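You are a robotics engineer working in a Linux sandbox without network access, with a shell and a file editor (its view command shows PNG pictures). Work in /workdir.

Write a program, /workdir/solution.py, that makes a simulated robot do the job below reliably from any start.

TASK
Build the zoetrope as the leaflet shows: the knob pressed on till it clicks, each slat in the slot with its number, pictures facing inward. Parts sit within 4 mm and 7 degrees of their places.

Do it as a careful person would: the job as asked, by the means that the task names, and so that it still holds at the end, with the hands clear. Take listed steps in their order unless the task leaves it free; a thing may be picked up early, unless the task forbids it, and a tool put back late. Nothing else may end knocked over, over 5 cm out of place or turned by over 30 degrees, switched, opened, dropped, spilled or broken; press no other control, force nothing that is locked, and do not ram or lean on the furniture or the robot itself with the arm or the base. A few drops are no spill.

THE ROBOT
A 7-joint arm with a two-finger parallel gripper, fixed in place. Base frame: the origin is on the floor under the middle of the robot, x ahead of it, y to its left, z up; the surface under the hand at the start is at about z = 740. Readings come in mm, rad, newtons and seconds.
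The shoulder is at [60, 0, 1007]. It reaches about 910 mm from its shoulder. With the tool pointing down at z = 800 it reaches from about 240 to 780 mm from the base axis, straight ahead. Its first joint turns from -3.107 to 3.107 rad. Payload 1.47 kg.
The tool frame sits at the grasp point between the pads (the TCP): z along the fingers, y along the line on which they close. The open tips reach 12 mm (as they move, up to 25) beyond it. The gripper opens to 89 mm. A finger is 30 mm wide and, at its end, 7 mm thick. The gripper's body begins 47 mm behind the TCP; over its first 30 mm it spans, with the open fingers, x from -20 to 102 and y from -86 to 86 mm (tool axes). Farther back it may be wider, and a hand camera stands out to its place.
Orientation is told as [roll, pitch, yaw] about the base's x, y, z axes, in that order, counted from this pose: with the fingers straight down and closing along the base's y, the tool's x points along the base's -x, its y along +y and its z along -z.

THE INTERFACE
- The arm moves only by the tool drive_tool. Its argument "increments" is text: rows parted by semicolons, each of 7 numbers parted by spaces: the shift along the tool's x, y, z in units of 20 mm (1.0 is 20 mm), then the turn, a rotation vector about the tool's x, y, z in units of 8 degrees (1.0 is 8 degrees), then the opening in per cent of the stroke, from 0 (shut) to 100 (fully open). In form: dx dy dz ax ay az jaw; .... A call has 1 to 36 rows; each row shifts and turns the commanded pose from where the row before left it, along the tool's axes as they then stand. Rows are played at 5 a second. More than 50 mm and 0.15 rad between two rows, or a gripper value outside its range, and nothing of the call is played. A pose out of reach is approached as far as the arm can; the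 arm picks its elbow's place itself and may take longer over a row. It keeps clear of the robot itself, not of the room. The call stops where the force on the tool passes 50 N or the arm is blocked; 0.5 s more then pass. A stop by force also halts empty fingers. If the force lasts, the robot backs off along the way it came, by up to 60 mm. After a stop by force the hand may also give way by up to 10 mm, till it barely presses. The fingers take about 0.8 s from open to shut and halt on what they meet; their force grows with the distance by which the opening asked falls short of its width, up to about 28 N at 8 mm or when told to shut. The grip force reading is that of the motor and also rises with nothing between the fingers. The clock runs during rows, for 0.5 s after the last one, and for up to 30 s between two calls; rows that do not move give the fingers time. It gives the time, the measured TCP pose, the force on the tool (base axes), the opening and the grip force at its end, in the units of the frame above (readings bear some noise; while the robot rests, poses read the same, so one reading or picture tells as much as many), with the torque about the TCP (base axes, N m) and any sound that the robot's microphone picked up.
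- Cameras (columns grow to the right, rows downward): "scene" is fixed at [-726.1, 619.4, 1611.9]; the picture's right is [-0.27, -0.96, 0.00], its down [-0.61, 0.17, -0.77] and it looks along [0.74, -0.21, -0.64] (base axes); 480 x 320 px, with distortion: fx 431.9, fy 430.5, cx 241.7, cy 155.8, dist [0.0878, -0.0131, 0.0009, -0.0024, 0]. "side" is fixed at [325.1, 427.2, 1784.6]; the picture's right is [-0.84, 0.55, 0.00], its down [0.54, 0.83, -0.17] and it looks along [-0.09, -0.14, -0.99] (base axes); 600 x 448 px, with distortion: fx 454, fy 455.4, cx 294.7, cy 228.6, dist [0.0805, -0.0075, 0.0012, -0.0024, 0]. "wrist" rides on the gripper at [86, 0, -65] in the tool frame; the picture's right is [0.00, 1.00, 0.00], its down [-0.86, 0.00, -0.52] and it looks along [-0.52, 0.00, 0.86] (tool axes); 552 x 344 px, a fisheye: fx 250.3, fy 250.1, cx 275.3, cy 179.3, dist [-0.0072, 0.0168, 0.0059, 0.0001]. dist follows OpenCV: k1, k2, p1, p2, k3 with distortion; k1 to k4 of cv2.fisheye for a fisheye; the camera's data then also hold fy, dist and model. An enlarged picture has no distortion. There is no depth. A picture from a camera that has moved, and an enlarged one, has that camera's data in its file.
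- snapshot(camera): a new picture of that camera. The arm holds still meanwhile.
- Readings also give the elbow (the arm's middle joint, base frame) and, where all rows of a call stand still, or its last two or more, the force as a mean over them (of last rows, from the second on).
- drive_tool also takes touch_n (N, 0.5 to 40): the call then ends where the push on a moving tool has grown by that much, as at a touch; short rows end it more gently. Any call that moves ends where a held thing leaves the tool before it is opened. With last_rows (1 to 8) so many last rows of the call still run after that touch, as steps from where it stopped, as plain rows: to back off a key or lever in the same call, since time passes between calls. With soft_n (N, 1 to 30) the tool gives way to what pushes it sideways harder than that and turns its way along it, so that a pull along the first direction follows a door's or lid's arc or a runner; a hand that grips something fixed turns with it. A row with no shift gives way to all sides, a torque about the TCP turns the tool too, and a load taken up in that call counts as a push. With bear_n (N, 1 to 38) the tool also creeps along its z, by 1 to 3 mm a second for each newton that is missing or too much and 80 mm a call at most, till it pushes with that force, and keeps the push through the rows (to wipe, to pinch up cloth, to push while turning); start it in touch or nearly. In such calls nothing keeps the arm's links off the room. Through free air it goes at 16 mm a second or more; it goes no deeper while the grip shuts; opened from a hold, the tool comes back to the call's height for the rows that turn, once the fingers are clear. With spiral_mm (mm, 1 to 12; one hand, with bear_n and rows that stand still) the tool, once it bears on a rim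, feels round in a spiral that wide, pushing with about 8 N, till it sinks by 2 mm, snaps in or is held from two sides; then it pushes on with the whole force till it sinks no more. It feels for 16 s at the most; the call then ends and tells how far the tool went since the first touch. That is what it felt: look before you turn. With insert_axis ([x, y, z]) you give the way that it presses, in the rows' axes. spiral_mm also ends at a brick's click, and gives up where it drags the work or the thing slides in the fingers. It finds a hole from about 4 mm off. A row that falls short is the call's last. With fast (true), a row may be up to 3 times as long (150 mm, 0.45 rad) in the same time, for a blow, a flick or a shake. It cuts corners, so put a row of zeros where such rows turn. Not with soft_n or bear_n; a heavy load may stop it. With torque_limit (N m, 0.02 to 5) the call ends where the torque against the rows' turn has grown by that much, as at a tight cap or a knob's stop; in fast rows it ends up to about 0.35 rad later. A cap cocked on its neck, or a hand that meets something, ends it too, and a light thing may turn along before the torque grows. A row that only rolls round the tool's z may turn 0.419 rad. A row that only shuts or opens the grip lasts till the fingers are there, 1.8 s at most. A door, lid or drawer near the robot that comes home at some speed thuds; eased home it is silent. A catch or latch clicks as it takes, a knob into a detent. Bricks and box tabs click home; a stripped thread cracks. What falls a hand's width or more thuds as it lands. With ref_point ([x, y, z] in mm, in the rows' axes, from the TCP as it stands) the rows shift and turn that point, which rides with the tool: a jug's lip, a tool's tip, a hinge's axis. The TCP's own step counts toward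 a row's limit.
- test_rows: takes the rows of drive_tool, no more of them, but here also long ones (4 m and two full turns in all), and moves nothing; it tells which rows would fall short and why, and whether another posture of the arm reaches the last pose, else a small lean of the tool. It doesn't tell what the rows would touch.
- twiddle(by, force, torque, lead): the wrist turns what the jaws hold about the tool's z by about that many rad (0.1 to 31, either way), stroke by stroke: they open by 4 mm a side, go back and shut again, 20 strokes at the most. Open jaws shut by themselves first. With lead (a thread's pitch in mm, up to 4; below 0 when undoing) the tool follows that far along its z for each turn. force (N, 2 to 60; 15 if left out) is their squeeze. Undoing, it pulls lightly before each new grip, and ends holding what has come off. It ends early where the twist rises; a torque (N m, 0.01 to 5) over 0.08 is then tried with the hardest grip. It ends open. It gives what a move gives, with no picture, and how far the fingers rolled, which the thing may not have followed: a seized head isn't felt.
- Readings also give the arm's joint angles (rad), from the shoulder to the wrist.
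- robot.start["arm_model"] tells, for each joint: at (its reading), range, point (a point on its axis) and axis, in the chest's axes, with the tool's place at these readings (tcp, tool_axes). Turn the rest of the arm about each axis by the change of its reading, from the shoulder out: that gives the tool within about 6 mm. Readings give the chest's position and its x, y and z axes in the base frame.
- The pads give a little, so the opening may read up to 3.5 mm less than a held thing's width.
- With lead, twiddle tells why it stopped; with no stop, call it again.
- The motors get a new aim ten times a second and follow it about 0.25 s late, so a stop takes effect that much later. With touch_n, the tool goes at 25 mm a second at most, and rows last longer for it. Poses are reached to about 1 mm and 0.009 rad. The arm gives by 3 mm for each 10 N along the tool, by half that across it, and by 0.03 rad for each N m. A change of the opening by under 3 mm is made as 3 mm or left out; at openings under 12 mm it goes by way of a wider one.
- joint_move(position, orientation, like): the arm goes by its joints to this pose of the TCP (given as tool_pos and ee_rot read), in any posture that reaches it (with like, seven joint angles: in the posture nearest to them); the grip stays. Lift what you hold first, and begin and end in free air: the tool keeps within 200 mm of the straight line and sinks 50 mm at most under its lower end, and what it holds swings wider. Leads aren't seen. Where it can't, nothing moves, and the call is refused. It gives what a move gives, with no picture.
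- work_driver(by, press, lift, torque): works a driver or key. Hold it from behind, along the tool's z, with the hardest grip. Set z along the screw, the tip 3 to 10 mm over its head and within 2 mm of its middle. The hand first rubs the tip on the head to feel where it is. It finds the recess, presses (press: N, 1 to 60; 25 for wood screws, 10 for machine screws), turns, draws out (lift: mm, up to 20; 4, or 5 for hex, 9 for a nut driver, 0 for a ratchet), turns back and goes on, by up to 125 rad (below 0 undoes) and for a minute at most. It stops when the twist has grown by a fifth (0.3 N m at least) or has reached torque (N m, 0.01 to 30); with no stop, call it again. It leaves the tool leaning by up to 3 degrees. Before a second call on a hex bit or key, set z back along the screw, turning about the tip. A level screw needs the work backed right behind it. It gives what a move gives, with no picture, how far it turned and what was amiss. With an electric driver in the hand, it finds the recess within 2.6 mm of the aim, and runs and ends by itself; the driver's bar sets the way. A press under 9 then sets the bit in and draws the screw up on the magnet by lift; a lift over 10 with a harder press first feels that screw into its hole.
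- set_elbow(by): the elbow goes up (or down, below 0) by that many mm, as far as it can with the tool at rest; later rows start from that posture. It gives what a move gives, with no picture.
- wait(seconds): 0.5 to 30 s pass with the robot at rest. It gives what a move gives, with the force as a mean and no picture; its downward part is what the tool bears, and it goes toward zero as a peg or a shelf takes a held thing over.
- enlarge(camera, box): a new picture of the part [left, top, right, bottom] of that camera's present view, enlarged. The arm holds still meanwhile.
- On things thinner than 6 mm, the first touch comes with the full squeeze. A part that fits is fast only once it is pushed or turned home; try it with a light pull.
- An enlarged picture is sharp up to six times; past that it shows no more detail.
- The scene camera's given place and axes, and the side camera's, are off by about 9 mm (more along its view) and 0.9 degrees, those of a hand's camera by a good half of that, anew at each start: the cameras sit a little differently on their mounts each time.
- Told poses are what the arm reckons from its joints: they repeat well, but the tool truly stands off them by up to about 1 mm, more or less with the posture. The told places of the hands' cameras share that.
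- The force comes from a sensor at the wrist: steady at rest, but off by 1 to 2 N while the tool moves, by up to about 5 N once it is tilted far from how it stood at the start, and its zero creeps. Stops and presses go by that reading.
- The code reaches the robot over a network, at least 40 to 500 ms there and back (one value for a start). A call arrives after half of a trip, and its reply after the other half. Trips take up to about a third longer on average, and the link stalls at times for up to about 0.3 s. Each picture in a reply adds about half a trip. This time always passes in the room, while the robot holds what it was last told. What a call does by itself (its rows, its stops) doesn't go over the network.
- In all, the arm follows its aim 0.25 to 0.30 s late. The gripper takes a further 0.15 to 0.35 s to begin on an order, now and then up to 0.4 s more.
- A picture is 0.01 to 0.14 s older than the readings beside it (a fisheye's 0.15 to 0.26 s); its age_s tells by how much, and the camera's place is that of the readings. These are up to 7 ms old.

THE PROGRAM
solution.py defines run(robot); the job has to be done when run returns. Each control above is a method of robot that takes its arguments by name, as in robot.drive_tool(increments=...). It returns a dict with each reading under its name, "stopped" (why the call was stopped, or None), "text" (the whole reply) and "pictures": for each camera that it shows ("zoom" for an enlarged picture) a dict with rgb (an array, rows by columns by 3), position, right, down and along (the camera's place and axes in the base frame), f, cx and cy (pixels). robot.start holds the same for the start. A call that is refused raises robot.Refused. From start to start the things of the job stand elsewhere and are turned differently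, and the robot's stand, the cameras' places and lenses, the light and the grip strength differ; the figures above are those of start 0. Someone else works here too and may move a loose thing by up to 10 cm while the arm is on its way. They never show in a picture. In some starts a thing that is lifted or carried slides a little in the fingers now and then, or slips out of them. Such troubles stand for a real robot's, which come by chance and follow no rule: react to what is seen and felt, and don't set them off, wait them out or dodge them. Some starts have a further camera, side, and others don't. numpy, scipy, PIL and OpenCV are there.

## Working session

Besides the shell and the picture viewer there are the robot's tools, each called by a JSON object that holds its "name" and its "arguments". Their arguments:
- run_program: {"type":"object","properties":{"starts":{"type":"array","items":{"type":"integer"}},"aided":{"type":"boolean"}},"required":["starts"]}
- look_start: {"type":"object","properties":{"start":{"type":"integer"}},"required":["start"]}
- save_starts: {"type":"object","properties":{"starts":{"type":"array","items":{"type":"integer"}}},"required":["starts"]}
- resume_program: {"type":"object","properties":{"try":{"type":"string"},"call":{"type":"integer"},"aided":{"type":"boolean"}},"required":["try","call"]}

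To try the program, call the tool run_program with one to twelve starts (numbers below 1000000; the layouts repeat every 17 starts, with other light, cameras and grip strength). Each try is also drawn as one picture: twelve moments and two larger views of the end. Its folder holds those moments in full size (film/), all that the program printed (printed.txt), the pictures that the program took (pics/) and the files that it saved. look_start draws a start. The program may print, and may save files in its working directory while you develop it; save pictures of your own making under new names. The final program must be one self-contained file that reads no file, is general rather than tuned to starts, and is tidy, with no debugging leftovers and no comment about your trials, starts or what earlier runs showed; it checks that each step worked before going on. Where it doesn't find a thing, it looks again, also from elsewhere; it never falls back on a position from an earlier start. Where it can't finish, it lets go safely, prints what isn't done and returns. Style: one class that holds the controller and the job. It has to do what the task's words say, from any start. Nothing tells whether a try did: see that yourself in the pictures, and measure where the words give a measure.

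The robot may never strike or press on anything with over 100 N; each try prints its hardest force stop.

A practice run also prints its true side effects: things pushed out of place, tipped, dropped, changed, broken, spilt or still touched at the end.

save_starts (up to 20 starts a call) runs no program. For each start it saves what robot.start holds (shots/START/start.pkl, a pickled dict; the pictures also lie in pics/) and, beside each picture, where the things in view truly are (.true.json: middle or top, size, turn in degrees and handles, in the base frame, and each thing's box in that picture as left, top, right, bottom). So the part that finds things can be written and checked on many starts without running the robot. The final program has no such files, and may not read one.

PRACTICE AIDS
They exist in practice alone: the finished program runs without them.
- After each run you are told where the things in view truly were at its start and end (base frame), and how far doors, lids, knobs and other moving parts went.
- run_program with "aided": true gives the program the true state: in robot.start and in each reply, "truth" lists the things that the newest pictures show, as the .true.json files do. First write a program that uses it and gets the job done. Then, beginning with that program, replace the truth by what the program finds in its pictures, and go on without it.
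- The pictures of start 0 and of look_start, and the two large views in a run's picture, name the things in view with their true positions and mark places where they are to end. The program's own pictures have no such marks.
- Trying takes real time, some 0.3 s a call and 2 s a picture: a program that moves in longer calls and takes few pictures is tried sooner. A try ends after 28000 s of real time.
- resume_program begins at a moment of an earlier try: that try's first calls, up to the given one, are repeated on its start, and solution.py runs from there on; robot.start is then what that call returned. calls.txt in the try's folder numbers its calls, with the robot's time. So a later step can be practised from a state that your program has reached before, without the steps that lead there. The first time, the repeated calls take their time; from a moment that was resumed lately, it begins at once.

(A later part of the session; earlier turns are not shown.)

{"name": "run_program", "arguments": {"starts": [17,18,20,21,24,25,27,29,30,31], "aided": false}}

```text
start 17: the program ran to its end; ended at 1224 s after 454 calls; force stops 0; side effects: none; picture: runs/030_start17/film.png
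truly, at the start (base frame, mm): thrust collar middle [76.0, 506.0, 754.0], turned 0.0 degrees; ball bearing middle [208.0, 403.0, 753.0], turned -73.0 degrees; hub weight middle [-71.0, 535.0, 754.0], turned -45.0 degrees; spacer sleeve middle [33.0, 410.0, 748.0], turned 94.0 degrees; slotted turntable middle [141.0, 629.0, 763.0], turned -45.0 degrees; picture slat one middle [424.0, 269.0, 789.0], turned -45.0 degrees; picture slat two middle [547.0, 302.0, 789.0], turned -45.0 degrees; picture slat three middle [300.0, 237.0, 789.0], turned -45.0 degrees; picture slat four middle [514.0, 179.0, 789.0], turned -45.0 degrees; picture slat five middle [391.0, 146.0, 789.0], turned -45.0 degrees; picture slat six middle [456.0, 392.0, 789.0], turned -45.0 degrees; picture slat seven middle [592.0, 257.0, 789.0], turned -45.0 degrees; picture slat eight middle [436.0, 101.0, 789.0], turned -45.0 degrees; picture slat nine middle [378.0, 315.0, 789.0], turned -45.0 degrees; picture slat ten middle [346.0, 192.0, 789.0], turned -45.0 degrees; picture slat eleven middle [501.0, 347.0, 789.0], turned -45.0 degrees
truly, at the end (base frame, mm): thrust collar middle [315.0, 450.0, 788.0], turned -29.0 degrees; ball bearing middle [315.0, 450.0, 797.0], turned -88.0 degrees; hub weight middle [312.0, 452.0, 866.0], turned -121.0 degrees; spacer sleeve middle [326.0, 551.0, 757.0], turned 89.0 degrees; slotted turntable middle [314.0, 450.0, 816.0], turned -136.0 degrees; picture slat one middle [424.0, 269.0, 789.0], turned -45.0 degrees; picture slat two middle [547.0, 302.0, 789.0], turned -45.0 degrees; picture slat three middle [300.0, 237.0, 789.0], turned -45.0 degrees; picture slat four middle [514.0, 179.0, 789.0], turned -45.0 degrees; picture slat five middle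 [391.0, 146.0, 789.0], turned -45.0 degrees; picture slat six middle [456.0, 392.0, 789.0], turned -45.0 degrees; picture slat seven middle [592.0, 257.0, 789.0], turned -45.0 degrees; picture slat eight middle [436.0, 101.0, 789.0], turned -45.0 degrees; picture slat nine middle [378.0, 315.0, 789.0], turned -45.0 degrees; picture slat ten middle [346.0, 192.0, 789.0], turned -45.0 degrees; picture slat eleven middle [501.0, 347.0, 789.0], turned -45.0 degrees
Looking the parts over again: the weight could not be taken
Stopped: Unfinished('the weight could not be taken')
Not done: weight, sleeve, knob, slat 1, slat 2, slat 3, slat 4, slat 5, slat 6, slat 12, slat 11, slat 10, slat 9, slat 8, slat 7
FINISHED real 2499 s

start 18: the program ran to its end; ended at 996 s after 409 calls; force stops 0; side effects: none; picture: runs/030_start18/film.png
truly, at the start (base frame, mm): thrust collar middle [212.0, 601.0, 754.0], turned 143.0 degrees; ball bearing middle [322.0, 600.0, 753.0], turned -164.0 degrees; hub weight middle [29.0, 542.0, 754.0], turned -21.0 degrees; spacer sleeve middle [76.0, 439.0, 748.0], turned 162.0 degrees; slotted turntable middle [113.0, 709.0, 763.0], turned -145.0 degrees; picture slat one middle [458.0, 304.0, 789.0], turned -45.0 degrees; picture slat two middle [582.0, 337.0, 789.0], turned -45.0 degrees; picture slat three middle [335.0, 272.0, 789.0], turned -45.0 degrees; picture slat four middle [549.0, 214.0, 789.0], turned -45.0 degrees; picture slat five middle [426.0, 181.0, 789.0], turned -45.0 degrees; picture slat six middle [491.0, 427.0, 789.0], turned -45.0 degrees; picture slat seven middle [627.0, 292.0, 789.0], turned -45.0 degrees; picture slat eight middle [471.0, 136.0, 789.0], turned -45.0 degrees; picture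 slat nine middle [413.0, 350.0, 789.0], turned -45.0 degrees; picture slat ten middle [381.0, 227.0, 789.0], turned -45.0 degrees; picture slat eleven middle [536.0, 382.0, 789.0], turned -45.0 degrees
truly, at the end (base frame, mm): thrust collar middle [347.0, 488.0, 788.0], turned 125.0 degrees; ball bearing middle [347.0, 488.0, 797.0], turned -174.0 degrees; hub weight middle [347.0, 488.0, 836.0], turned -88.0 degrees; spacer sleeve middle [347.0, 488.0, 848.0], turned 173.0 degrees; slotted turntable middle [347.0, 488.0, 816.0], turned -134.0 degrees; picture slat one middle [459.0, 305.0, 789.0], turned -45.0 degrees; picture slat two middle [582.0, 337.0, 789.0], turned -45.0 degrees; picture slat three middle [336.0, 272.0, 789.0], turned -45.0 degrees; picture slat four middle [549.0, 214.0, 789.0], turned -45.0 degrees; picture slat five middle [426.0, 182.0, 789.0], turned -45.0 degrees; picture slat six middle [491.0, 428.0, 789.0], turned -45.0 degrees; picture slat seven middle [627.0, 292.0, 789.0], turned -45.0 degrees; picture slat eight middle [472.0, 136.0, 789.0], turned -45.0 degrees; picture slat nine middle [414.0, 350.0, 789.0], turned -45.0 degrees; picture slat ten middle [381.0, 227.0, 789.0], turned -45.0 degrees; picture slat eleven middle [537.0, 383.0, 789.0], turned -45.0 degrees
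Looking the parts over again: no way to take the knob
Stopped: Unfinished('no way to take the knob')
Not done: knob, slat 1, slat 2, slat 3, slat 4, slat 5, slat 6, slat 12, slat 11, slat 10, slat 9, slat 8, slat 7
FINISHED real 2078 s

start 20: the program ran to its end; ended at 676 s after 322 calls; force stops 0; side effects: none; picture: runs/030_start20/film.png
truly, at the start (base frame, mm): thrust collar middle [400.0, 623.0, 754.0], turned 7.0 degrees; ball bearing middle [170.0, 488.0, 753.0], turned 42.0 degrees; hub weight middle [103.0, 526.0, 754.0], turned -16.0 degrees; spacer sleeve middle [240.0, 383.0, 756.0], turned -13.0 degrees; slotted turntable middle [235.0, 662.0, 763.0], turned 148.0 degrees; picture slat one middle [529.0, 304.0, 789.0], turned -45.0 degrees; picture slat two middle [652.0, 337.0, 789.0], turned -45.0 degrees; picture slat three middle [406.0, 272.0, 789.0], turned -45.0 degrees; picture slat four middle [620.0, 214.0, 789.0], turned -45.0 degrees; picture slat five middle [497.0, 181.0, 789.0], turned -45.0 degrees; picture slat six middle [562.0, 427.0, 789.0], turned -45.0 degrees; picture slat seven middle [697.0, 292.0, 789.0], turned -45.0 degrees; picture slat eight middle [542.0, 136.0, 789.0], turned -45.0 degrees; picture slat nine middle [484.0, 350.0, 789.0], turned -45.0 degrees; picture slat ten middle [451.0, 227.0, 789.0], turned -45.0 degrees; picture slat eleven middle [607.0, 382.0, 789.0], turned -45.0 degrees
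truly, at the end (base frame, mm): thrust collar middle [417.0, 489.0, 788.0], turned -1.0 degrees; ball bearing middle [417.0, 488.0, 797.0], turned 10.0 degrees; hub weight middle [418.0, 488.0, 836.0], turned -72.0 degrees; spacer sleeve middle [417.0, 488.0, 848.0], turned 8.0 degrees; slotted turntable middle [418.0, 488.0, 816.0], turned -150.0 degrees; picture slat one middle [530.0, 305.0, 789.0], turned -45.0 degrees; picture slat two middle [653.0, 337.0, 789.0], turned -45.0 degrees; picture slat three middle [407.0, 272.0, 789.0], turned -45.0 degrees; picture slat four middle [620.0, 214.0, 789.0], turned -45.0 degrees; picture slat five middle [497.0, 182.0, 789.0], turned -45.0 degrees; picture slat six middle [562.0, 428.0, 789.0], turned -45.0 degrees; picture slat seven middle [698.0, 292.0, 789.0], turned -45.0 degrees; picture slat eight middle [542.0, 137.0, 789.0], turned -45.0 degrees; picture slat nine middle [484.0, 350.0, 789.0], turned -45.0 degrees; picture slat ten middle [452.0, 227.0, 789.0], turned -45.0 degrees; picture slat eleven middle [607.0, 383.0, 789.0], turned -45.0 degrees
Not done: slat 1, slat 2, slat 3, slat 4, slat 5, slat 6, slat 12, slat 11, slat 10, slat 9, slat 8, slat 7
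FINISHED real 1606 s

start 21: the program ran to its end; ended at 587 s after 297 calls; force stops 0; side effects: none; picture: runs/030_start21/film.png
truly, at the start (base frame, mm): thrust collar middle [103.0, 355.0, 751.0], turned 126.0 degrees; ball bearing middle [62.0, 391.0, 749.0], turned -55.0 degrees; hub weight middle [-59.0, 622.0, 754.0], turned 21.0 degrees; spacer sleeve middle [182.0, 448.0, 756.0], turned -154.0 degrees; slotted turntable middle [106.0, 665.0, 763.0], turned -45.0 degrees; picture slat one middle [388.0, 305.0, 789.0], turned -45.0 degrees; picture slat two middle [511.0, 337.0, 789.0], turned -45.0 degrees; picture slat three middle [265.0, 272.0, 789.0], turned -45.0 degrees; picture slat four middle [479.0, 214.0, 789.0], turned -45.0 degrees; picture slat five middle [356.0, 182.0, 789.0], turned -45.0 degrees; picture slat six middle [421.0, 428.0, 789.0], turned -45.0 degrees; picture slat seven middle [556.0, 292.0, 789.0], turned -45.0 degrees; picture slat eight middle [401.0, 136.0, 789.0], turned -45.0 degrees; picture slat nine middle [343.0, 350.0, 789.0], turned -45.0 degrees; picture slat ten middle [310.0, 227.0, 789.0], turned -45.0 degrees; picture slat eleven middle [466.0, 382.0, 789.0], turned -45.0 degrees
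truly, at the end (base frame, mm): thrust collar middle [276.0, 487.0, 788.0], turned 97.0 degrees; ball bearing middle [276.0, 487.0, 797.0], turned -87.0 degrees; hub weight middle [201.0, 431.0, 754.0], turned -97.0 degrees; spacer sleeve middle [197.0, 541.0, 757.0], turned 120.0 degrees; slotted turntable middle [152.0, 596.0, 776.0], turned -113.0 degrees; picture slat one middle [388.0, 305.0, 789.0], turned -45.0 degrees; picture slat two middle [511.0, 337.0, 789.0], turned -45.0 degrees; picture slat three middle [265.0, 272.0, 789.0], turned -45.0 degrees; picture slat four middle [479.0, 214.0, 789.0], turned -45.0 degrees; picture slat five middle [356.0, 182.0, 789.0], turned -45.0 degrees; picture slat six middle [421.0, 428.0, 789.0], turned -45.0 degrees; picture slat seven middle [556.0, 292.0, 789.0], turned -45.0 degrees; picture slat eight middle [401.0, 136.0, 789.0], turned -45.0 degrees; picture slat nine middle [343.0, 350.0, 789.0], turned -45.0 degrees; picture slat ten middle [310.0, 227.0, 789.0], turned -45.0 degrees; picture slat eleven middle [466.0, 383.0, 789.0], turned -45.0 degrees
Looking the parts over again: the turntable does not go onto the spindle
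Stopped: Unfinished("not found: ['sleeve']")
Not done: turntable, weight, sleeve, knob, slat 1, slat 2, slat 3, slat 4, slat 5, slat 6, slat 12, slat 11, slat 10, slat 9, slat 8, slat 7
FINISHED real 1348 s

start 24: the program ran to its end; ended at 693 s after 343 calls; force stops 0; side effects: none; picture: runs/030_start24/film.png
truly, at the start (base frame, mm): thrust collar middle [296.0, 443.0, 754.0], turned -100.0 degrees; ball bearing middle [233.0, 377.0, 753.0], turned -144.0 degrees; hub weight middle [94.0, 397.0, 754.0], turned 91.0 degrees; spacer sleeve middle [308.0, 493.0, 756.0], turned 152.0 degrees; slotted turntable middle [204.0, 588.0, 763.0], turned -135.0 degrees; picture slat one middle [494.0, 198.0, 789.0], turned -45.0 degrees; picture slat two middle [617.0, 231.0, 789.0], turned -45.0 degrees; picture slat three middle [371.0, 166.0, 789.0], turned -45.0 degrees; picture slat four middle [584.0, 108.0, 789.0], turned -45.0 degrees; picture slat five middle [461.0, 75.0, 789.0], turned -45.0 degrees; picture slat six middle [526.0, 321.0, 789.0], turned -45.0 degrees; picture slat seven middle [662.0, 186.0, 789.0], turned -45.0 degrees; picture slat eight middle [507.0, 30.0, 789.0], turned -45.0 degrees; picture slat nine middle [449.0, 243.0, 789.0], turned -45.0 degrees; picture slat ten middle [416.0, 120.0, 789.0], turned -45.0 degrees; picture slat eleven middle [572.0, 276.0, 789.0], turned -45.0 degrees
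truly, at the end (base frame, mm): thrust collar middle [382.0, 382.0, 788.0], turned -114.0 degrees; ball bearing middle [383.0, 382.0, 797.0], turned -160.0 degrees; hub weight middle [382.0, 382.0, 836.0], turned -72.0 degrees; spacer sleeve middle [382.0, 383.0, 848.0], turned -21.0 degrees; slotted turntable middle [382.0, 382.0, 816.0], turned -157.0 degrees; picture slat one middle [494.0, 199.0, 789.0], turned -45.0 degrees; picture slat two middle [617.0, 231.0, 789.0], turned -45.0 degrees; picture slat three middle [371.0, 166.0, 789.0], turned -45.0 degrees; picture slat four middle [585.0, 108.0, 789.0], turned -45.0 degrees; picture slat five middle [462.0, 76.0, 789.0], turned -45.0 degrees; picture slat six middle [527.0, 322.0, 789.0], turned -45.0 degrees; picture slat seven middle [663.0, 186.0, 789.0], turned -45.0 degrees; picture slat eight middle [507.0, 30.0, 789.0], turned -45.0 degrees; picture slat nine middle [449.0, 244.0, 789.0], turned -45.0 degrees; picture slat ten middle [417.0, 121.0, 789.0], turned -45.0 degrees; picture slat eleven middle [572.0, 277.0, 789.0], turned -45.0 degrees
Not done: slat 1, slat 2, slat 3, slat 4, slat 5, slat 6, slat 12, slat 11, slat 10, slat 9, slat 8, slat 7
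FINISHED real 1696 s

start 25: the program ran to its end; ended at 877 s after 391 calls; force stops 0; side effects: none; picture: runs/030_start25/film.png
truly, at the start (base frame, mm): thrust collar middle [284.0, 251.0, 754.0], turned 58.0 degrees; ball bearing middle [605.0, 174.0, 753.0], turned -80.0 degrees; hub weight middle [305.0, 336.0, 754.0], turned 88.0 degrees; spacer sleeve middle [282.0, 116.0, 756.0], turned 6.0 degrees; slotted turntable middle [495.0, 345.0, 763.0], turned -90.0 degrees; picture slat one middle [440.0, -109.0, 789.0], turned -90.0 degrees; picture slat two middle [550.0, -173.0, 789.0], turned -90.0 degrees; picture slat three middle [330.0, -45.0, 789.0], turned -90.0 degrees; picture slat four middle [440.0, -237.0, 789.0], turned -90.0 degrees; picture slat five middle [330.0, -173.0, 789.0], turned -90.0 degrees; picture slat six middle [550.0, -45.0, 789.0], turned -90.0 degrees; picture slat seven middle [550.0, -237.0, 789.0], turned -90.0 degrees; picture slat eight middle [330.0, -237.0, 789.0], turned -90.0 degrees; picture slat nine middle [440.0, -45.0, 789.0], turned -90.0 degrees; picture slat ten middle [330.0, -109.0, 789.0], turned -90.0 degrees; picture slat eleven middle [550.0, -109.0, 789.0], turned -90.0 degrees
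truly, at the end (base frame, mm): thrust collar middle [490.0, 100.0, 788.0], turned 20.0 degrees; ball bearing middle [490.0, 100.0, 797.0], turned -85.0 degrees; hub weight middle [563.0, 157.0, 754.0], turned 132.0 degrees; spacer sleeve middle [373.0, 118.0, 757.0], turned 160.0 degrees; slotted turntable middle [490.0, 100.0, 816.0], turned 180.0 degrees; picture slat one middle [440.0, -109.0, 789.0], turned -90.0 degrees; picture slat two middle [550.0, -173.0, 789.0], turned -90.0 degrees; picture slat three middle [330.0, -45.0, 789.0], turned -90.0 degrees; picture slat four middle [440.0, -237.0, 789.0], turned -90.0 degrees; picture slat five middle [330.0, -173.0, 789.0], turned -90.0 degrees; picture slat six middle [550.0, -45.0, 789.0], turned -90.0 degrees; picture slat seven middle [550.0, -237.0, 789.0], turned -90.0 degrees; picture slat eight middle [330.0, -237.0, 789.0], turned -90.0 degrees; picture slat nine middle [440.0, -45.0, 789.0], turned -90.0 degrees; picture slat ten middle [330.0, -109.0, 789.0], turned -90.0 degrees; picture slat eleven middle [550.0, -109.0, 789.0], turned -90.0 degrees
Looking the parts over again: no way to take the weight
Stopped: Unfinished('no way to take the weight')
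Not done: weight, sleeve, knob, slat 1, slat 2, slat 3, slat 4, slat 5, slat 6, slat 12, slat 11, slat 10, slat 9, slat 8, slat 7
FINISHED real 1888 s

start 27: the program ran to its end; ended at 960 s after 444 calls; force stops 0; side effects: none; picture: runs/030_start27/film.png
truly, at the start (base frame, mm): thrust collar middle [215.0, 375.0, 750.0], turned -48.0 degrees; ball bearing middle [393.0, 560.0, 753.0], turned -147.0 degrees; hub weight middle [77.0, 568.0, 754.0], turned -48.0 degrees; spacer sleeve middle [293.0, 493.0, 756.0], turned -88.0 degrees; slotted turntable middle [229.0, 668.0, 763.0], turned -18.0 degrees; picture slat one middle [565.0, 269.0, 789.0], turned -45.0 degrees; picture slat two middle [688.0, 301.0, 789.0], turned -45.0 degrees; picture slat three middle [441.0, 236.0, 789.0], turned -45.0 degrees; picture slat four middle [655.0, 178.0, 789.0], turned -45.0 degrees; picture slat five middle [532.0, 146.0, 789.0], turned -45.0 degrees; picture slat six middle [597.0, 392.0, 789.0], turned -45.0 degrees; picture slat seven middle [733.0, 256.0, 789.0], turned -45.0 degrees; picture slat eight middle [577.0, 101.0, 789.0], turned -45.0 degrees; picture slat nine middle [519.0, 314.0, 789.0], turned -45.0 degrees; picture slat ten middle [487.0, 191.0, 789.0], turned -45.0 degrees; picture slat eleven middle [642.0, 347.0, 789.0], turned -45.0 degrees
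truly, at the end (base frame, mm): thrust collar middle [453.0, 453.0, 788.0], turned -91.0 degrees; ball bearing middle [453.0, 453.0, 797.0], turned -161.0 degrees; hub weight middle [453.0, 453.0, 836.0], turned 26.0 degrees; spacer sleeve middle [453.0, 453.0, 848.0], turned -171.0 degrees; slotted turntable middle [453.0, 453.0, 816.0], turned -135.0 degrees; picture slat one middle [565.0, 269.0, 789.0], turned -45.0 degrees; picture slat two middle [688.0, 302.0, 789.0], turned -45.0 degrees; picture slat three middle [442.0, 237.0, 789.0], turned -45.0 degrees; picture slat four middle [656.0, 179.0, 789.0], turned -45.0 degrees; picture slat five middle [532.0, 146.0, 789.0], turned -45.0 degrees; picture slat six middle [598.0, 392.0, 789.0], turned -45.0 degrees; picture slat seven middle [733.0, 257.0, 789.0], turned -45.0 degrees; picture slat eight middle [578.0, 101.0, 789.0], turned -45.0 degrees; picture slat nine middle [520.0, 315.0, 789.0], turned -45.0 degrees; picture slat ten middle [487.0, 192.0, 789.0], turned -45.0 degrees; picture slat eleven middle [643.0, 347.0, 789.0], turned -45.0 degrees
Looking the parts over again: no way to take the knob
Not done: slat 1, slat 2, slat 3, slat 4, slat 5, slat 6, slat 12, slat 11, slat 10, slat 9, slat 8, slat 7
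FINISHED real 2063 s

start 29: the program ran to its end; ended at 1213 s after 517 calls; force stops 0; side effects: none; picture: runs/030_start29/film.png
truly, at the start (base frame, mm): thrust collar middle [302.0, 129.0, 754.0], turned -85.0 degrees; ball bearing middle [550.0, 142.0, 753.0], turned -24.0 degrees; hub weight middle [318.0, 402.0, 754.0], turned -179.0 degrees; spacer sleeve middle [354.0, 127.0, 756.0], turned -113.0 degrees; slotted turntable middle [495.0, 295.0, 763.0], turned -90.0 degrees; picture slat one middle [440.0, -159.0, 789.0], turned -90.0 degrees; picture slat two middle [550.0, -223.0, 789.0], turned -90.0 degrees; picture slat three middle [330.0, -95.0, 789.0], turned -90.0 degrees; picture slat four middle [440.0, -287.0, 789.0], turned -90.0 degrees; picture slat five middle [330.0, -223.0, 789.0], turned -90.0 degrees; picture slat six middle [550.0, -95.0, 789.0], turned -90.0 degrees; picture slat seven middle [550.0, -287.0, 789.0], turned -90.0 degrees; picture slat eight middle [330.0, -287.0, 789.0], turned -90.0 degrees; picture slat nine middle [440.0, -95.0, 789.0], turned -90.0 degrees; picture slat ten middle [330.0, -159.0, 789.0], turned -90.0 degrees; picture slat eleven middle [550.0, -159.0, 789.0], turned -90.0 degrees
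truly, at the end (base frame, mm): thrust collar middle [490.0, 50.0, 788.0], turned -110.0 degrees; ball bearing middle [491.0, 50.0, 797.0], turned -41.0 degrees; hub weight middle [490.0, 50.0, 836.0], turned 150.0 degrees; spacer sleeve middle [491.0, 50.0, 848.0], turned -23.0 degrees; slotted turntable middle [491.0, 50.0, 816.0], turned -174.0 degrees; picture slat one middle [440.0, -159.0, 789.0], turned -90.0 degrees; picture slat two middle [550.0, -223.0, 789.0], turned -90.0 degrees; picture slat three middle [330.0, -95.0, 789.0], turned -90.0 degrees; picture slat four middle [440.0, -287.0, 789.0], turned -90.0 degrees; picture slat five middle [330.0, -223.0, 789.0], turned -90.0 degrees; picture slat six middle [550.0, -95.0, 789.0], turned -90.0 degrees; picture slat seven middle [550.0, -287.0, 789.0], turned -90.0 degrees; picture slat eight middle [330.0, -287.0, 789.0], turned -90.0 degrees; picture slat nine middle [440.0, -95.0, 789.0], turned -90.0 degrees; picture slat ten middle [330.0, -159.0, 789.0], turned -90.0 degrees; picture slat eleven middle [550.0, -159.0, 789.0], turned -90.0 degrees
Not done: slat 1, slat 2, slat 3, slat 4, slat 5, slat 6, slat 12, slat 11, slat 10, slat 9, slat 8, slat 7
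FINISHED real 2637 s

start 30: the program ran to its end; ended at 908 s after 383 calls; force stops 0; side effects: none; picture: runs/030_start30/film.png
truly, at the start (base frame, mm): thrust collar middle [198.0, 358.0, 754.0], turned -121.0 degrees; ball bearing middle [404.0, 559.0, 753.0], turned 178.0 degrees; hub weight middle [88.0, 460.0, 754.0], turned 111.0 degrees; spacer sleeve middle [163.0, 486.0, 756.0], turned -130.0 degrees; slotted turntable middle [144.0, 687.0, 763.0], turned 154.0 degrees; picture slat one middle [494.0, 269.0, 789.0], turned -45.0 degrees; picture slat two middle [617.0, 301.0, 789.0], turned -45.0 degrees; picture slat three middle [371.0, 236.0, 789.0], turned -45.0 degrees; picture slat four middle [584.0, 178.0, 789.0], turned -45.0 degrees; picture slat five middle [461.0, 146.0, 789.0], turned -45.0 degrees; picture slat six middle [526.0, 392.0, 789.0], turned -45.0 degrees; picture slat seven middle [662.0, 256.0, 789.0], turned -45.0 degrees; picture slat eight middle [507.0, 101.0, 789.0], turned -45.0 degrees; picture slat nine middle [449.0, 314.0, 789.0], turned -45.0 degrees; picture slat ten middle [416.0, 191.0, 789.0], turned -45.0 degrees; picture slat eleven middle [572.0, 347.0, 789.0], turned -45.0 degrees
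truly, at the end (base frame, mm): thrust collar middle [382.0, 453.0, 788.0], turned -134.0 degrees; ball bearing middle [382.0, 454.0, 797.0], turned 154.0 degrees; hub weight middle [382.0, 454.0, 836.0], turned 1.0 degrees; spacer sleeve middle [382.0, 453.0, 848.0], turned 102.0 degrees; slotted turntable middle [382.0, 454.0, 816.0], turned -142.0 degrees; picture slat one middle [494.0, 270.0, 789.0], turned -45.0 degrees; picture slat two middle [617.0, 302.0, 789.0], turned -45.0 degrees; picture slat three middle [371.0, 237.0, 789.0], turned -45.0 degrees; picture slat four middle [585.0, 179.0, 789.0], turned -45.0 degrees; picture slat five middle [462.0, 146.0, 789.0], turned -45.0 degrees; picture slat six middle [527.0, 393.0, 789.0], turned -45.0 degrees; picture slat seven middle [663.0, 257.0, 789.0], turned -45.0 degrees; picture slat eight middle [507.0, 101.0, 789.0], turned -45.0 degrees; picture slat nine middle [449.0, 315.0, 789.0], turned -45.0 degrees; picture slat ten middle [417.0, 192.0, 789.0], turned -45.0 degrees; picture slat eleven middle [572.0, 347.0, 789.0], turned -45.0 degrees
Not done: slat 1, slat 2, slat 3, slat 4, slat 5, slat 6, slat 12, slat 11, slat 10, slat 9, slat 8, slat 7
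FINISHED real 2027 s

start 31: the program ran to its end; ended at 538 s after 273 calls; force stops 0; side effects: none; picture: runs/030_start31/film.png
truly, at the start (base frame, mm): thrust collar middle [132.0, 463.0, 754.0], turned 121.0 degrees; ball bearing middle [214.0, 581.0, 753.0], turned -3.0 degrees; hub weight middle [-16.0, 607.0, 754.0], turned 113.0 degrees; spacer sleeve middle [63.0, 477.0, 756.0], turned -132.0 degrees; slotted turntable middle [141.0, 700.0, 763.0], turned -45.0 degrees; picture slat one middle [424.0, 340.0, 789.0], turned -45.0 degrees; picture slat two middle [547.0, 373.0, 789.0], turned -45.0 degrees; picture slat three middle [300.0, 308.0, 789.0], turned -45.0 degrees; picture slat four middle [514.0, 250.0, 789.0], turned -45.0 degrees; picture slat five middle [391.0, 217.0, 789.0], turned -45.0 degrees; picture slat six middle [456.0, 463.0, 789.0], turned -45.0 degrees; picture slat seven middle [592.0, 327.0, 789.0], turned -45.0 degrees; picture slat eight middle [436.0, 172.0, 789.0], turned -45.0 degrees; picture slat nine middle [378.0, 385.0, 789.0], turned -45.0 degrees; picture slat ten middle [346.0, 262.0, 789.0], turned -45.0 degrees; picture slat eleven middle [501.0, 418.0, 789.0], turned -45.0 degrees
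truly, at the end (base frame, mm): thrust collar middle [311.0, 523.0, 788.0], turned 103.0 degrees; ball bearing middle [311.0, 523.0, 797.0], turned -14.0 degrees; hub weight middle [311.0, 524.0, 836.0], turned -103.0 degrees; spacer sleeve middle [308.0, 628.0, 757.0], turned 56.0 degrees; slotted turntable middle [311.0, 523.0, 816.0], turned -135.0 degrees; picture slat one middle [424.0, 340.0, 789.0], turned -45.0 degrees; picture slat two middle [547.0, 373.0, 789.0], turned -45.0 degrees; picture slat three middle [300.0, 308.0, 789.0], turned -45.0 degrees; picture slat four middle [514.0, 250.0, 789.0], turned -45.0 degrees; picture slat five middle [391.0, 217.0, 789.0], turned -45.0 degrees; picture slat six middle [456.0, 463.0, 789.0], turned -45.0 degrees; picture slat seven middle [592.0, 327.0, 789.0], turned -45.0 degrees; picture slat eight middle [436.0, 172.0, 789.0], turned -45.0 degrees; picture slat nine middle [378.0, 385.0, 789.0], turned -45.0 degrees; picture slat ten middle [346.0, 262.0, 789.0], turned -45.0 degrees; picture slat eleven middle [501.0, 418.0, 789.0], turned -45.0 degrees
Looking the parts over again: no way to take the sleeve
Stopped: Unfinished('no way to take the sleeve')
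Not done: sleeve, knob, slat 1, slat 2, slat 3, slat 4, slat 5, slat 6, slat 12, slat 11, slat 10, slat 9, slat 8, slat 7
FINISHED real 1115 s
```

```bash
cd /workdir && for s in 17 21; do echo == $s; sed -n '/PLACED/,$p' runs/030_start$s/notes.txt | grep -Ev "File|^ |^$|posture|slat face|Traceback|During|run_path" | cut -c1-150 | head -64; done
```

```text
== 17
[129] PLACED weight 97.63 21.21 0.00
[132] loose sleeve 1 [ 33.15 412.47 748.09] 89.63 0.91 0.91
[132] grasp sleeve 11.03 [0] [408.63 775.17] [-25.8   -9.17 -92.62]
[135] loose sleeve 2 [ 33.11 412.39 749.51] 89.45 0.88 0.84
[135] grasp sleeve 8.56 [0] [413.29 775.25] [-33.45   0.43 -90.74]
[138] shut sleeve 16.70 28.20 [0.1, -0.6, -0.9]
[144] PLACED sleeve 98.53 -53.84 50.00
[147] loose knob 1 [ 40.21 470.7  766.84] 0.00 0.98 0.98
[147] grasp knob 0.18 [0] [471.12 782.29] [ -0.    -0.   -62.41]
[150] loose knob 2 [ 40.35 470.82 766.82] 0.00 0.92 0.86
[150] grasp knob 0.17 [0] [471.23 782.27] [ -0.    -0.   -62.39]
[153] shut knob 25.60 28.20 [0.2, 0.3, -0.1]
[157] STOP stopped in row 10: the held thing left the tool; the commanded pose is now the measured one
[171] part knob 0.90 [201.31 401.03 767.27] 1.70 97
[176] turntable [142.02 631.49 771.34] -45.25 0.96 0.02
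[176] grasp turntable 0.46 [0] [636.8 784. ] [ 0.01 -0.02 22.15]
[180] loose turntable 1 [141.87 630.73 770.77] 0.14 0.77 0.77
[180] grasp turntable 0.43 [0] [639.25 788.23] [-0.04 -0.13 22.07]
[183] shut turntable 28.90 28.10 [0.3, 0.1, -0.3]
[187] hold turntable 0.49 [ 0.76 -1.82  1.27] [0.01 0.02 0.04]
[189] touch 11.22
[190] spiral -3.38 stopped in row 3: it sank and bears again, or is held from two sides; the commanded pose is now the measured one
[190] STOP stopped in row 3: it sank and bears again, or is held from two sides; the commanded pose is now the measured one
[194] hold turntable 0.33 [-0.01  0.22  0.13] [-0.02 17.5  -0.21]
[196] touch 10.02
[197] spiral -60.58 stopped in row 3: it sank and bears again, or is held from two sides; the commanded pose is now the measured one
[197] STOP stopped in row 3: it sank and bears again, or is held from two sides; the commanded pose is now the measured one
[198] down turntable 0.00 0.52 [-0.9, -2.5, 4.9]
[201] seated turntable 0.72 [ 1.35  0.14 -0.19] 0.14
[214] part weight 0.87 [219.75 495.3  754.73] 3.26 114
[214] AT weight 100.59 3.26
[217] loose weight 1 [219.92 495.01 754.34] 0.00 0.94 0.94
[217] grasp weight 4.19 [0] [520.46 779.45] [-31.96   1.55 -92.78]
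[220] loose weight 2 [220.   494.99 754.33] 0.00 0.89 0.83
[220] grasp weight 4.18 [0] [520.47 779.45] [-31.96   1.55 -92.78]
[223] shut weight 41.60 26.70 [-0.6, -1.2, 2.2]
[228] spindle 0.03 [ 0.99 -0.77 -0.  ]
[228] hold weight 0.89 [ 0.57 -2.   -0.08] [-0.01 -0.   -0.01]
[230] DROPPED weight [297.4 455.6 896. ]
[234] seated weight 0.21 [-0.03  0.03 31.83] 0.08
[247] part weight 0.38 [323.65 602.43 770.31] 60.21 107
[250] loose weight 1 [328.14 596.88 771.85] 89.13 0 0.26
[263] part weight 0.36 [201.25 202.74 760.42] 18.18 119
[266] loose weight 1 [206.08 210.96 762.24] 86.36 0.25 0.28
[279] part weight 0.34 [748.69 252.14 756.03] 24.44 110
[283] loose weight 1 [749.16 256.47 762.79] 74.28 0.23 0.25
[296] part weight 0.39 [119.12 287.18 764.99] 27.12 106
[299] loose weight 1 [119.5  280.16 762.84] 74.54 0.18 0.20
[312] part weight 0.40 [ 33.69 373.16 770.31] 65.17 106
[315] loose weight 1 [ 35.4  381.01 763.35] 76.93 0.30 0.33
[327] part weight 0.24 [325.18 600.88 770.27] 59.90 111
[331] loose weight 1 [324.27 607.93 771.99] 76.40 0 0.22
[345] part weight 0.23 [752.11 250.89 763.14] 91.31 112
[358] part knob 0.91 [201.91 400.71 766.76] 2.23 30
[358] part sleeve 0.84 [325.55 552.   758.29] 86.94 30
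[358] part weight 0.29 [118.89 287.11 765.09] 25.93 30
[361] loose weight 1 [125.59 283.32 763.58] 74.18 0.15 0.19
[373] part weight 0.42 [-119.56  606.93  762.93] 82.58 113
[377] loose weight 1 [-111.39  611.36  762.97] 74.23 0.03 0.04
[389] part weight 0.35 [-24.03 447.76 771.78] 77.81 115
[393] loose weight 1 [-24.06 455.98 755.55] 27.75 0.14 0.14
[405] part weight 0.27 [ 31.19 376.02 770.73] 65.53 119
[409] loose weight 1 [ 24.62 377.73 762.28] 89.82 0.12 0.14
[421] part weight 0.25 [748.52 251.99 755.87] 24.49 113
== 21
[160] PLACED weight 92.45 82.45 0.00
[163] loose sleeve 1 [101.49 457.05 756.91] 0.00 0.99 0.99
[163] grasp sleeve 0.95 [0] [458.93 776.91] [  0.    -0.   -14.81]
[166] loose sleeve 2 [101.45 457.03 756.93] 0.00 0.96 0.94
[166] grasp sleeve 0.93 [0] [458.9  777.21] [ -0.     0.   -14.82]
[169] shut sleeve 17.60 28.30 [0.0, 0.3, 0.1]
[175] PLACED sleeve 92.45 6.83 50.00
[178] loose knob 1 [123.08 520.62 767.41] 0.00 0.98 0.98
[178] grasp knob 0.15 [0] [524.42 782.86] [  0.     0.   -43.09]
[181] loose knob 2 [123.03 520.67 766.39] 0.49 0.95 0.93
[181] grasp knob 0.13 [0] [524.44 781.94] [  0.29  -0.39 -43.08]
[184] shut knob 25.50 28.40 [0.0, 0.4, 0.4]
[190] PLACED knob 113.92 -37.39 50.00
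[194] turntable [105.29 665.01 771.92] -45.01 0.98 0.02
[194] grasp turntable 0.60 [0] [666.55 784.58] [ -0.01  -0.01 -41.12]
[197] loose turntable 1 [105.46 665.02 771.98] 0.17 0.80 0.80
[197] grasp turntable 0.48 [0] [668.85 788.86] [ -0.09  -0.15 -10.97]
[200] loose turntable 2 [107.62 667.41 776.59] 0.15 0.44 0.54
[200] grasp turntable 0.43 [0] [671.85 793.11] [ -0.1   -0.12 -10.98]
[203] shut turntable 28.80 27.80 [0.0, 0.4, 0.2]
[207] hold turntable 0.36 [ 4.95  0.68 -0.64] [-0.07  7.54 -0.26]
[209] touch 15.04
[210] spiral 0.34 stopped in row 3: it sank and bears again, or is held from two sides; the commanded pose is now the measured one
[210] STOP stopped in row 3: it sank and bears again, or is held from two sides; the commanded pose is now the measured one
[214] hold turntable 0.34 [ 5.18 -1.49  5.23] [ 0.01  8.19 -0.43]
[216] touch 7.64
[217] spiral 1.54 stopped in row 3: it sank and bears again, or is held from two sides; the commanded pose is now the measured one
[217] STOP stopped in row 3: it sank and bears again, or is held from two sides; the commanded pose is now the measured one
[221] hold turntable 0.41 [-0.98  0.46  4.78] [ 0.11 17.32  0.15]
[223] touch 7.74
[224] spiral 1.14 stopped in row 3: it sank and bears again, or is held from two sides; the commanded pose is now the measured one
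[224] STOP stopped in row 3: it sank and bears again, or is held from two sides; the commanded pose is now the measured one
[228] hold turntable 0.34 [ 4.66 -0.73  5.54] [-0.04  8.86 -0.54]
[230] touch 13.04
[231] spiral 0.44 stopped in row 3: it sank and bears again, or is held from two sides; the commanded pose is now the measured one
[231] STOP stopped in row 3: it sank and bears again, or is held from two sides; the commanded pose is now the measured one
[232] set down turntable 0 0.00 [155.51 595.2  786.16]
[235] touch 19.44
[252] turntable [150.01 596.   783.86] -143.20 0.94 7.70
[252] part weight 0.91 [200.02 431.41 757.23] 2.55 31
[252] part knob 0.52 [247.46 601.72 763.61] 95.34 31
[296] STOPPED not found: ['sleeve'] ne 1761, in stack
[297] TEXT out of reach, approached as far as the arm can: row 2 (row 2: the arm is stretched; short by 6.0 mm and 0.0 rad)
FINISHED
```

```bash
cd /workdir && for s in 18 20 24 25 27 29 30 31; do echo == $s; grep -E "\] (AT|push|DROPPED|STOP|seated (weight|sleeve|knob)|is other)" runs/030_start$s/notes.txt | cut -c1-90 | paste -sd'|' | cut -c1-900; done
```

```text
== 18
[208] STOP stopped in row 3: it sank and bears again, or is held from two sides; the comma|[224] AT weight 104.80 2.75|[245] seated weight 0.69 [0.82 0.05 0.28] 0.15|[257] AT sleeve 106.94 89.54|[260] push sleeve [-31.72  58.07  -0.  ] [-30.   -33.54 -41.8 ]|[280] push sleeve [-31.6   57.51  -0.  ] [-29.94 -33.6  138.29]|[301] push sleeve [-31.91  57.09  -0.  ] [-29.66 -33.84 -41.23]|[324] push sleeve [-21.73  65.89  -0.  ] [-29.81 -22.75 127.35]|[378] seated sleeve 0.73 [-0.01 -0.28  0.67] 0.00|[390] AT knob 99.85 17.24|[408] STOPPED no way to take the knob k.dumps(st))); return f(*a, **k)
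== 20
[183] STOP stopped in row 3: it sank and bears again, or is held from two sides; the comma|[200] AT weight 109.94 4.54|[220] seated weight 0.84 [ 0.47 -0.58 -0.07] 0.25|[232] AT sleeve 114.57 0.19|[251] seated sleeve 0.74 [ 0.83 -0.27 -0.77] 0.04|[265] AT knob 93.76 7.14|[314] seated knob 0.88 [ 0.45 -0.04  1.82] 0.09
== 24
[199] STOP stopped in row 3: it sank and bears again, or is held from two sides; the comma|[216] AT weight 109.10 3.16|[233] STOP stopped in row 3: it sank and bears again, or is held from two sides; the comma|[236] seated weight 0.71 [ 0.45 -0.66 -0.35] 0.47|[250] AT sleeve 111.46 90.70|[288] seated sleeve 0.68 [-0.22  0.2  -0.19] 0.04|[314] AT knob 102.67 43.27|[331] STOP stopped in row 3: it sank and bears again, or is held from two sides; the comma|[335] seated knob 0.87 [ 0.16 -0.85  1.51] 0.02
== 25
[218] AT weight 485.24 41.59|[390] STOPPED no way to take the weight dumps(st))); return f(*a, **k)
== 27
[228] STOP stopped in row 3: it sank and bears again, or is held from two sides; the comma|[244] AT weight 92.69 0.76|[278] seated weight 0.86 [0.27 0.03 0.04] 0.33|[290] AT sleeve 115.58 89.87|[299] push sleeve [-56.51   6.21  -0.  ] [  25.38  -37.16 -145.67]|[355] STOP stopped in row 3: it sank and bears again, or is held from two sides; the comma|[358] seated sleeve 0.71 [-0.04 -0.15  0.47] 0.02|[370] AT knob 118.35 97.20|[423] seated knob 0.89 [-0.69 -0.04  1.29] 0.08
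== 29
[197] STOP stopped in row 3: it sank and bears again, or is held from two sides; the comma|[213] AT weight 99.97 6.15|[233] seated weight 0.80 [-0.    0.1   0.21] 0.10|[246] AT sleeve 114.47 88.56|[283] seated sleeve 0.63 [-0.04  0.05  0.17] 0.03|[296] AT knob 112.55 96.49|[300] push knob [-54.95  77.91  -0.  ] [ 0.   -0.   23.36]|[509] seated knob 0.85 [-0.79 -0.77  0.68] 0.04
== 30
[222] STOP stopped in row 3: it sank and bears again, or is held from two sides; the comma|[240] AT weight 108.25 5.74|[261] seated weight 0.80 [-0.09  0.03  0.15] 0.31|[285] AT sleeve 110.13 89.32|[288] push sleeve [-145.76  -24.45   -0.  ] [ 0.   -0.   40.84]|[343] seated sleeve 0.72 [ 0.02 -0.09  0.78] 0.06|[355] AT knob 111.52 74.43|[371] STOP stopped in row 3: it sank and bears again, or is held from two sides; the comma|[374] seated knob 0.91 [ 0.08 -0.19  1.67] 0.04
== 31
[192] AT weight 105.98 1.68|[211] seated weight 0.87 [0.09 0.37 0.28] 0.14|[224] AT sleeve 105.26 89.35|[272] STOPPED no way to take the sleeve dumps(st))); return f(*a, **k)
```

```bash
cd /workdir && ls && grep -n "def " src/d_job.py | head -120
```

```text
H.pkl
M.pkl
__pycache__
build.sh
cal2.py
cal8.py
collect.py
core0.py
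devlib.py
dv.py
ed.py
final.py
geo.py
h8.npy
handfit.py
lib.py
m1.py
m2.py
m3.py
mkstate.py
mont.py
nt.sh
pics
pp.py
runs
shots
solution.py
src
src_bak_0
src_bak_1
src_bak_2
src_bak_3
src_bak_4
src_bak_5
start0
state.pkl
state.py
t1.py
t2.py
t3.py
t4.py
t5.py
tags.py
ttc.npy
v
2:    def note(self, *words):
7:    def survey(self, outward):
13:    def survey_beneath(self):
22:    def find(self, names):
43:    def find_turntable(self, views):
50:    def measure_loose_turntable(self):
66:    def find_slats(self, views, names):
91:    def find_parts(self, views, names):
104:        def match(name, place):
124:    def evidence(self, view):
145:    def recognise(self, name, view):
157:    def measure_loose(self, name, views):
189:    def seat_of(self, name):
194:    def on_spindle(self, name, yaw, height=None):
197:    def front(self):
203:    def plan_placing(self, name, hold, under=None):
218:    def grasps(self, name, nudge, margin):
232:        def has_way(tool, hover):
257:    def plan_grasp(self, name):
272:    def plan_push(self, name):
294:    def push_free(self, name):
306:    def take(self, name, tool, frame, feel=0.):
324:    def approach(self, name, aside):
352:    def pick_round(self, name):
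362:    def let_go(self, opening, rise):
371:    def measure_hold(self, view):
379:        def off_pads(points):
393:    def measure_spindle(self, view):
401:    def twist_down(self, height):
414:    def thread(self, name):
423:        def at(height):
426:        def threaded():
455:    def press_knob(self):
485:    def height_on_spindle(self, name):
505:    def lean_of_hold(self):
509:    def free_spots(self, room):
517:    def set_down(self, name):
539:    def make_room(self):
550:    def stack(self, name):
576:    def slot(self, name, spin=0.):
581:    def plan_slat(self, name, spin=0.):
594:    def measure_turntable(self, view):
603:        def shown(points):
615:    def look_at_drum(self):
621:    def off_front(self, name, spin=0.):
624:    def bring_slot_round(self, name):
628:        def merit(angle):
668:    def stands_in(self, name, seat):
685:    def free_seats(self, name):
692:    def look_round(self, target, height, radius):
699:    def measure_fallen(self, name, views):
727:    def find_slat(self, name):
742:    def way_out(self, frame):
749:    def edge_grips(self, frame, under, rough=False):
773:    def plan_move(self, frame, grips, goals, under, fall):
788:    def stand(self, seat):
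811:    def drag(self, name, under):
821:        def fouling(move):
824:        def is_free(tool):
849:    def plan_laying(self, frame, seats, under):
859:    def rescue(self, name):
881:    def pick_slat(self, name):
897:    def insert(self, name):
921:    def shows_in_slot(self, name, view):
928:    def is_home(self, name):
933:    def is_standing(self, name):
939:    def place_slat(self, name):
963:    def inspect(self):
971:    def put_down(self):
991:    def find_kit(self):
998:    def build_stack(self):
1011:    def fill_drum(self):
1025:    def work(self):
```

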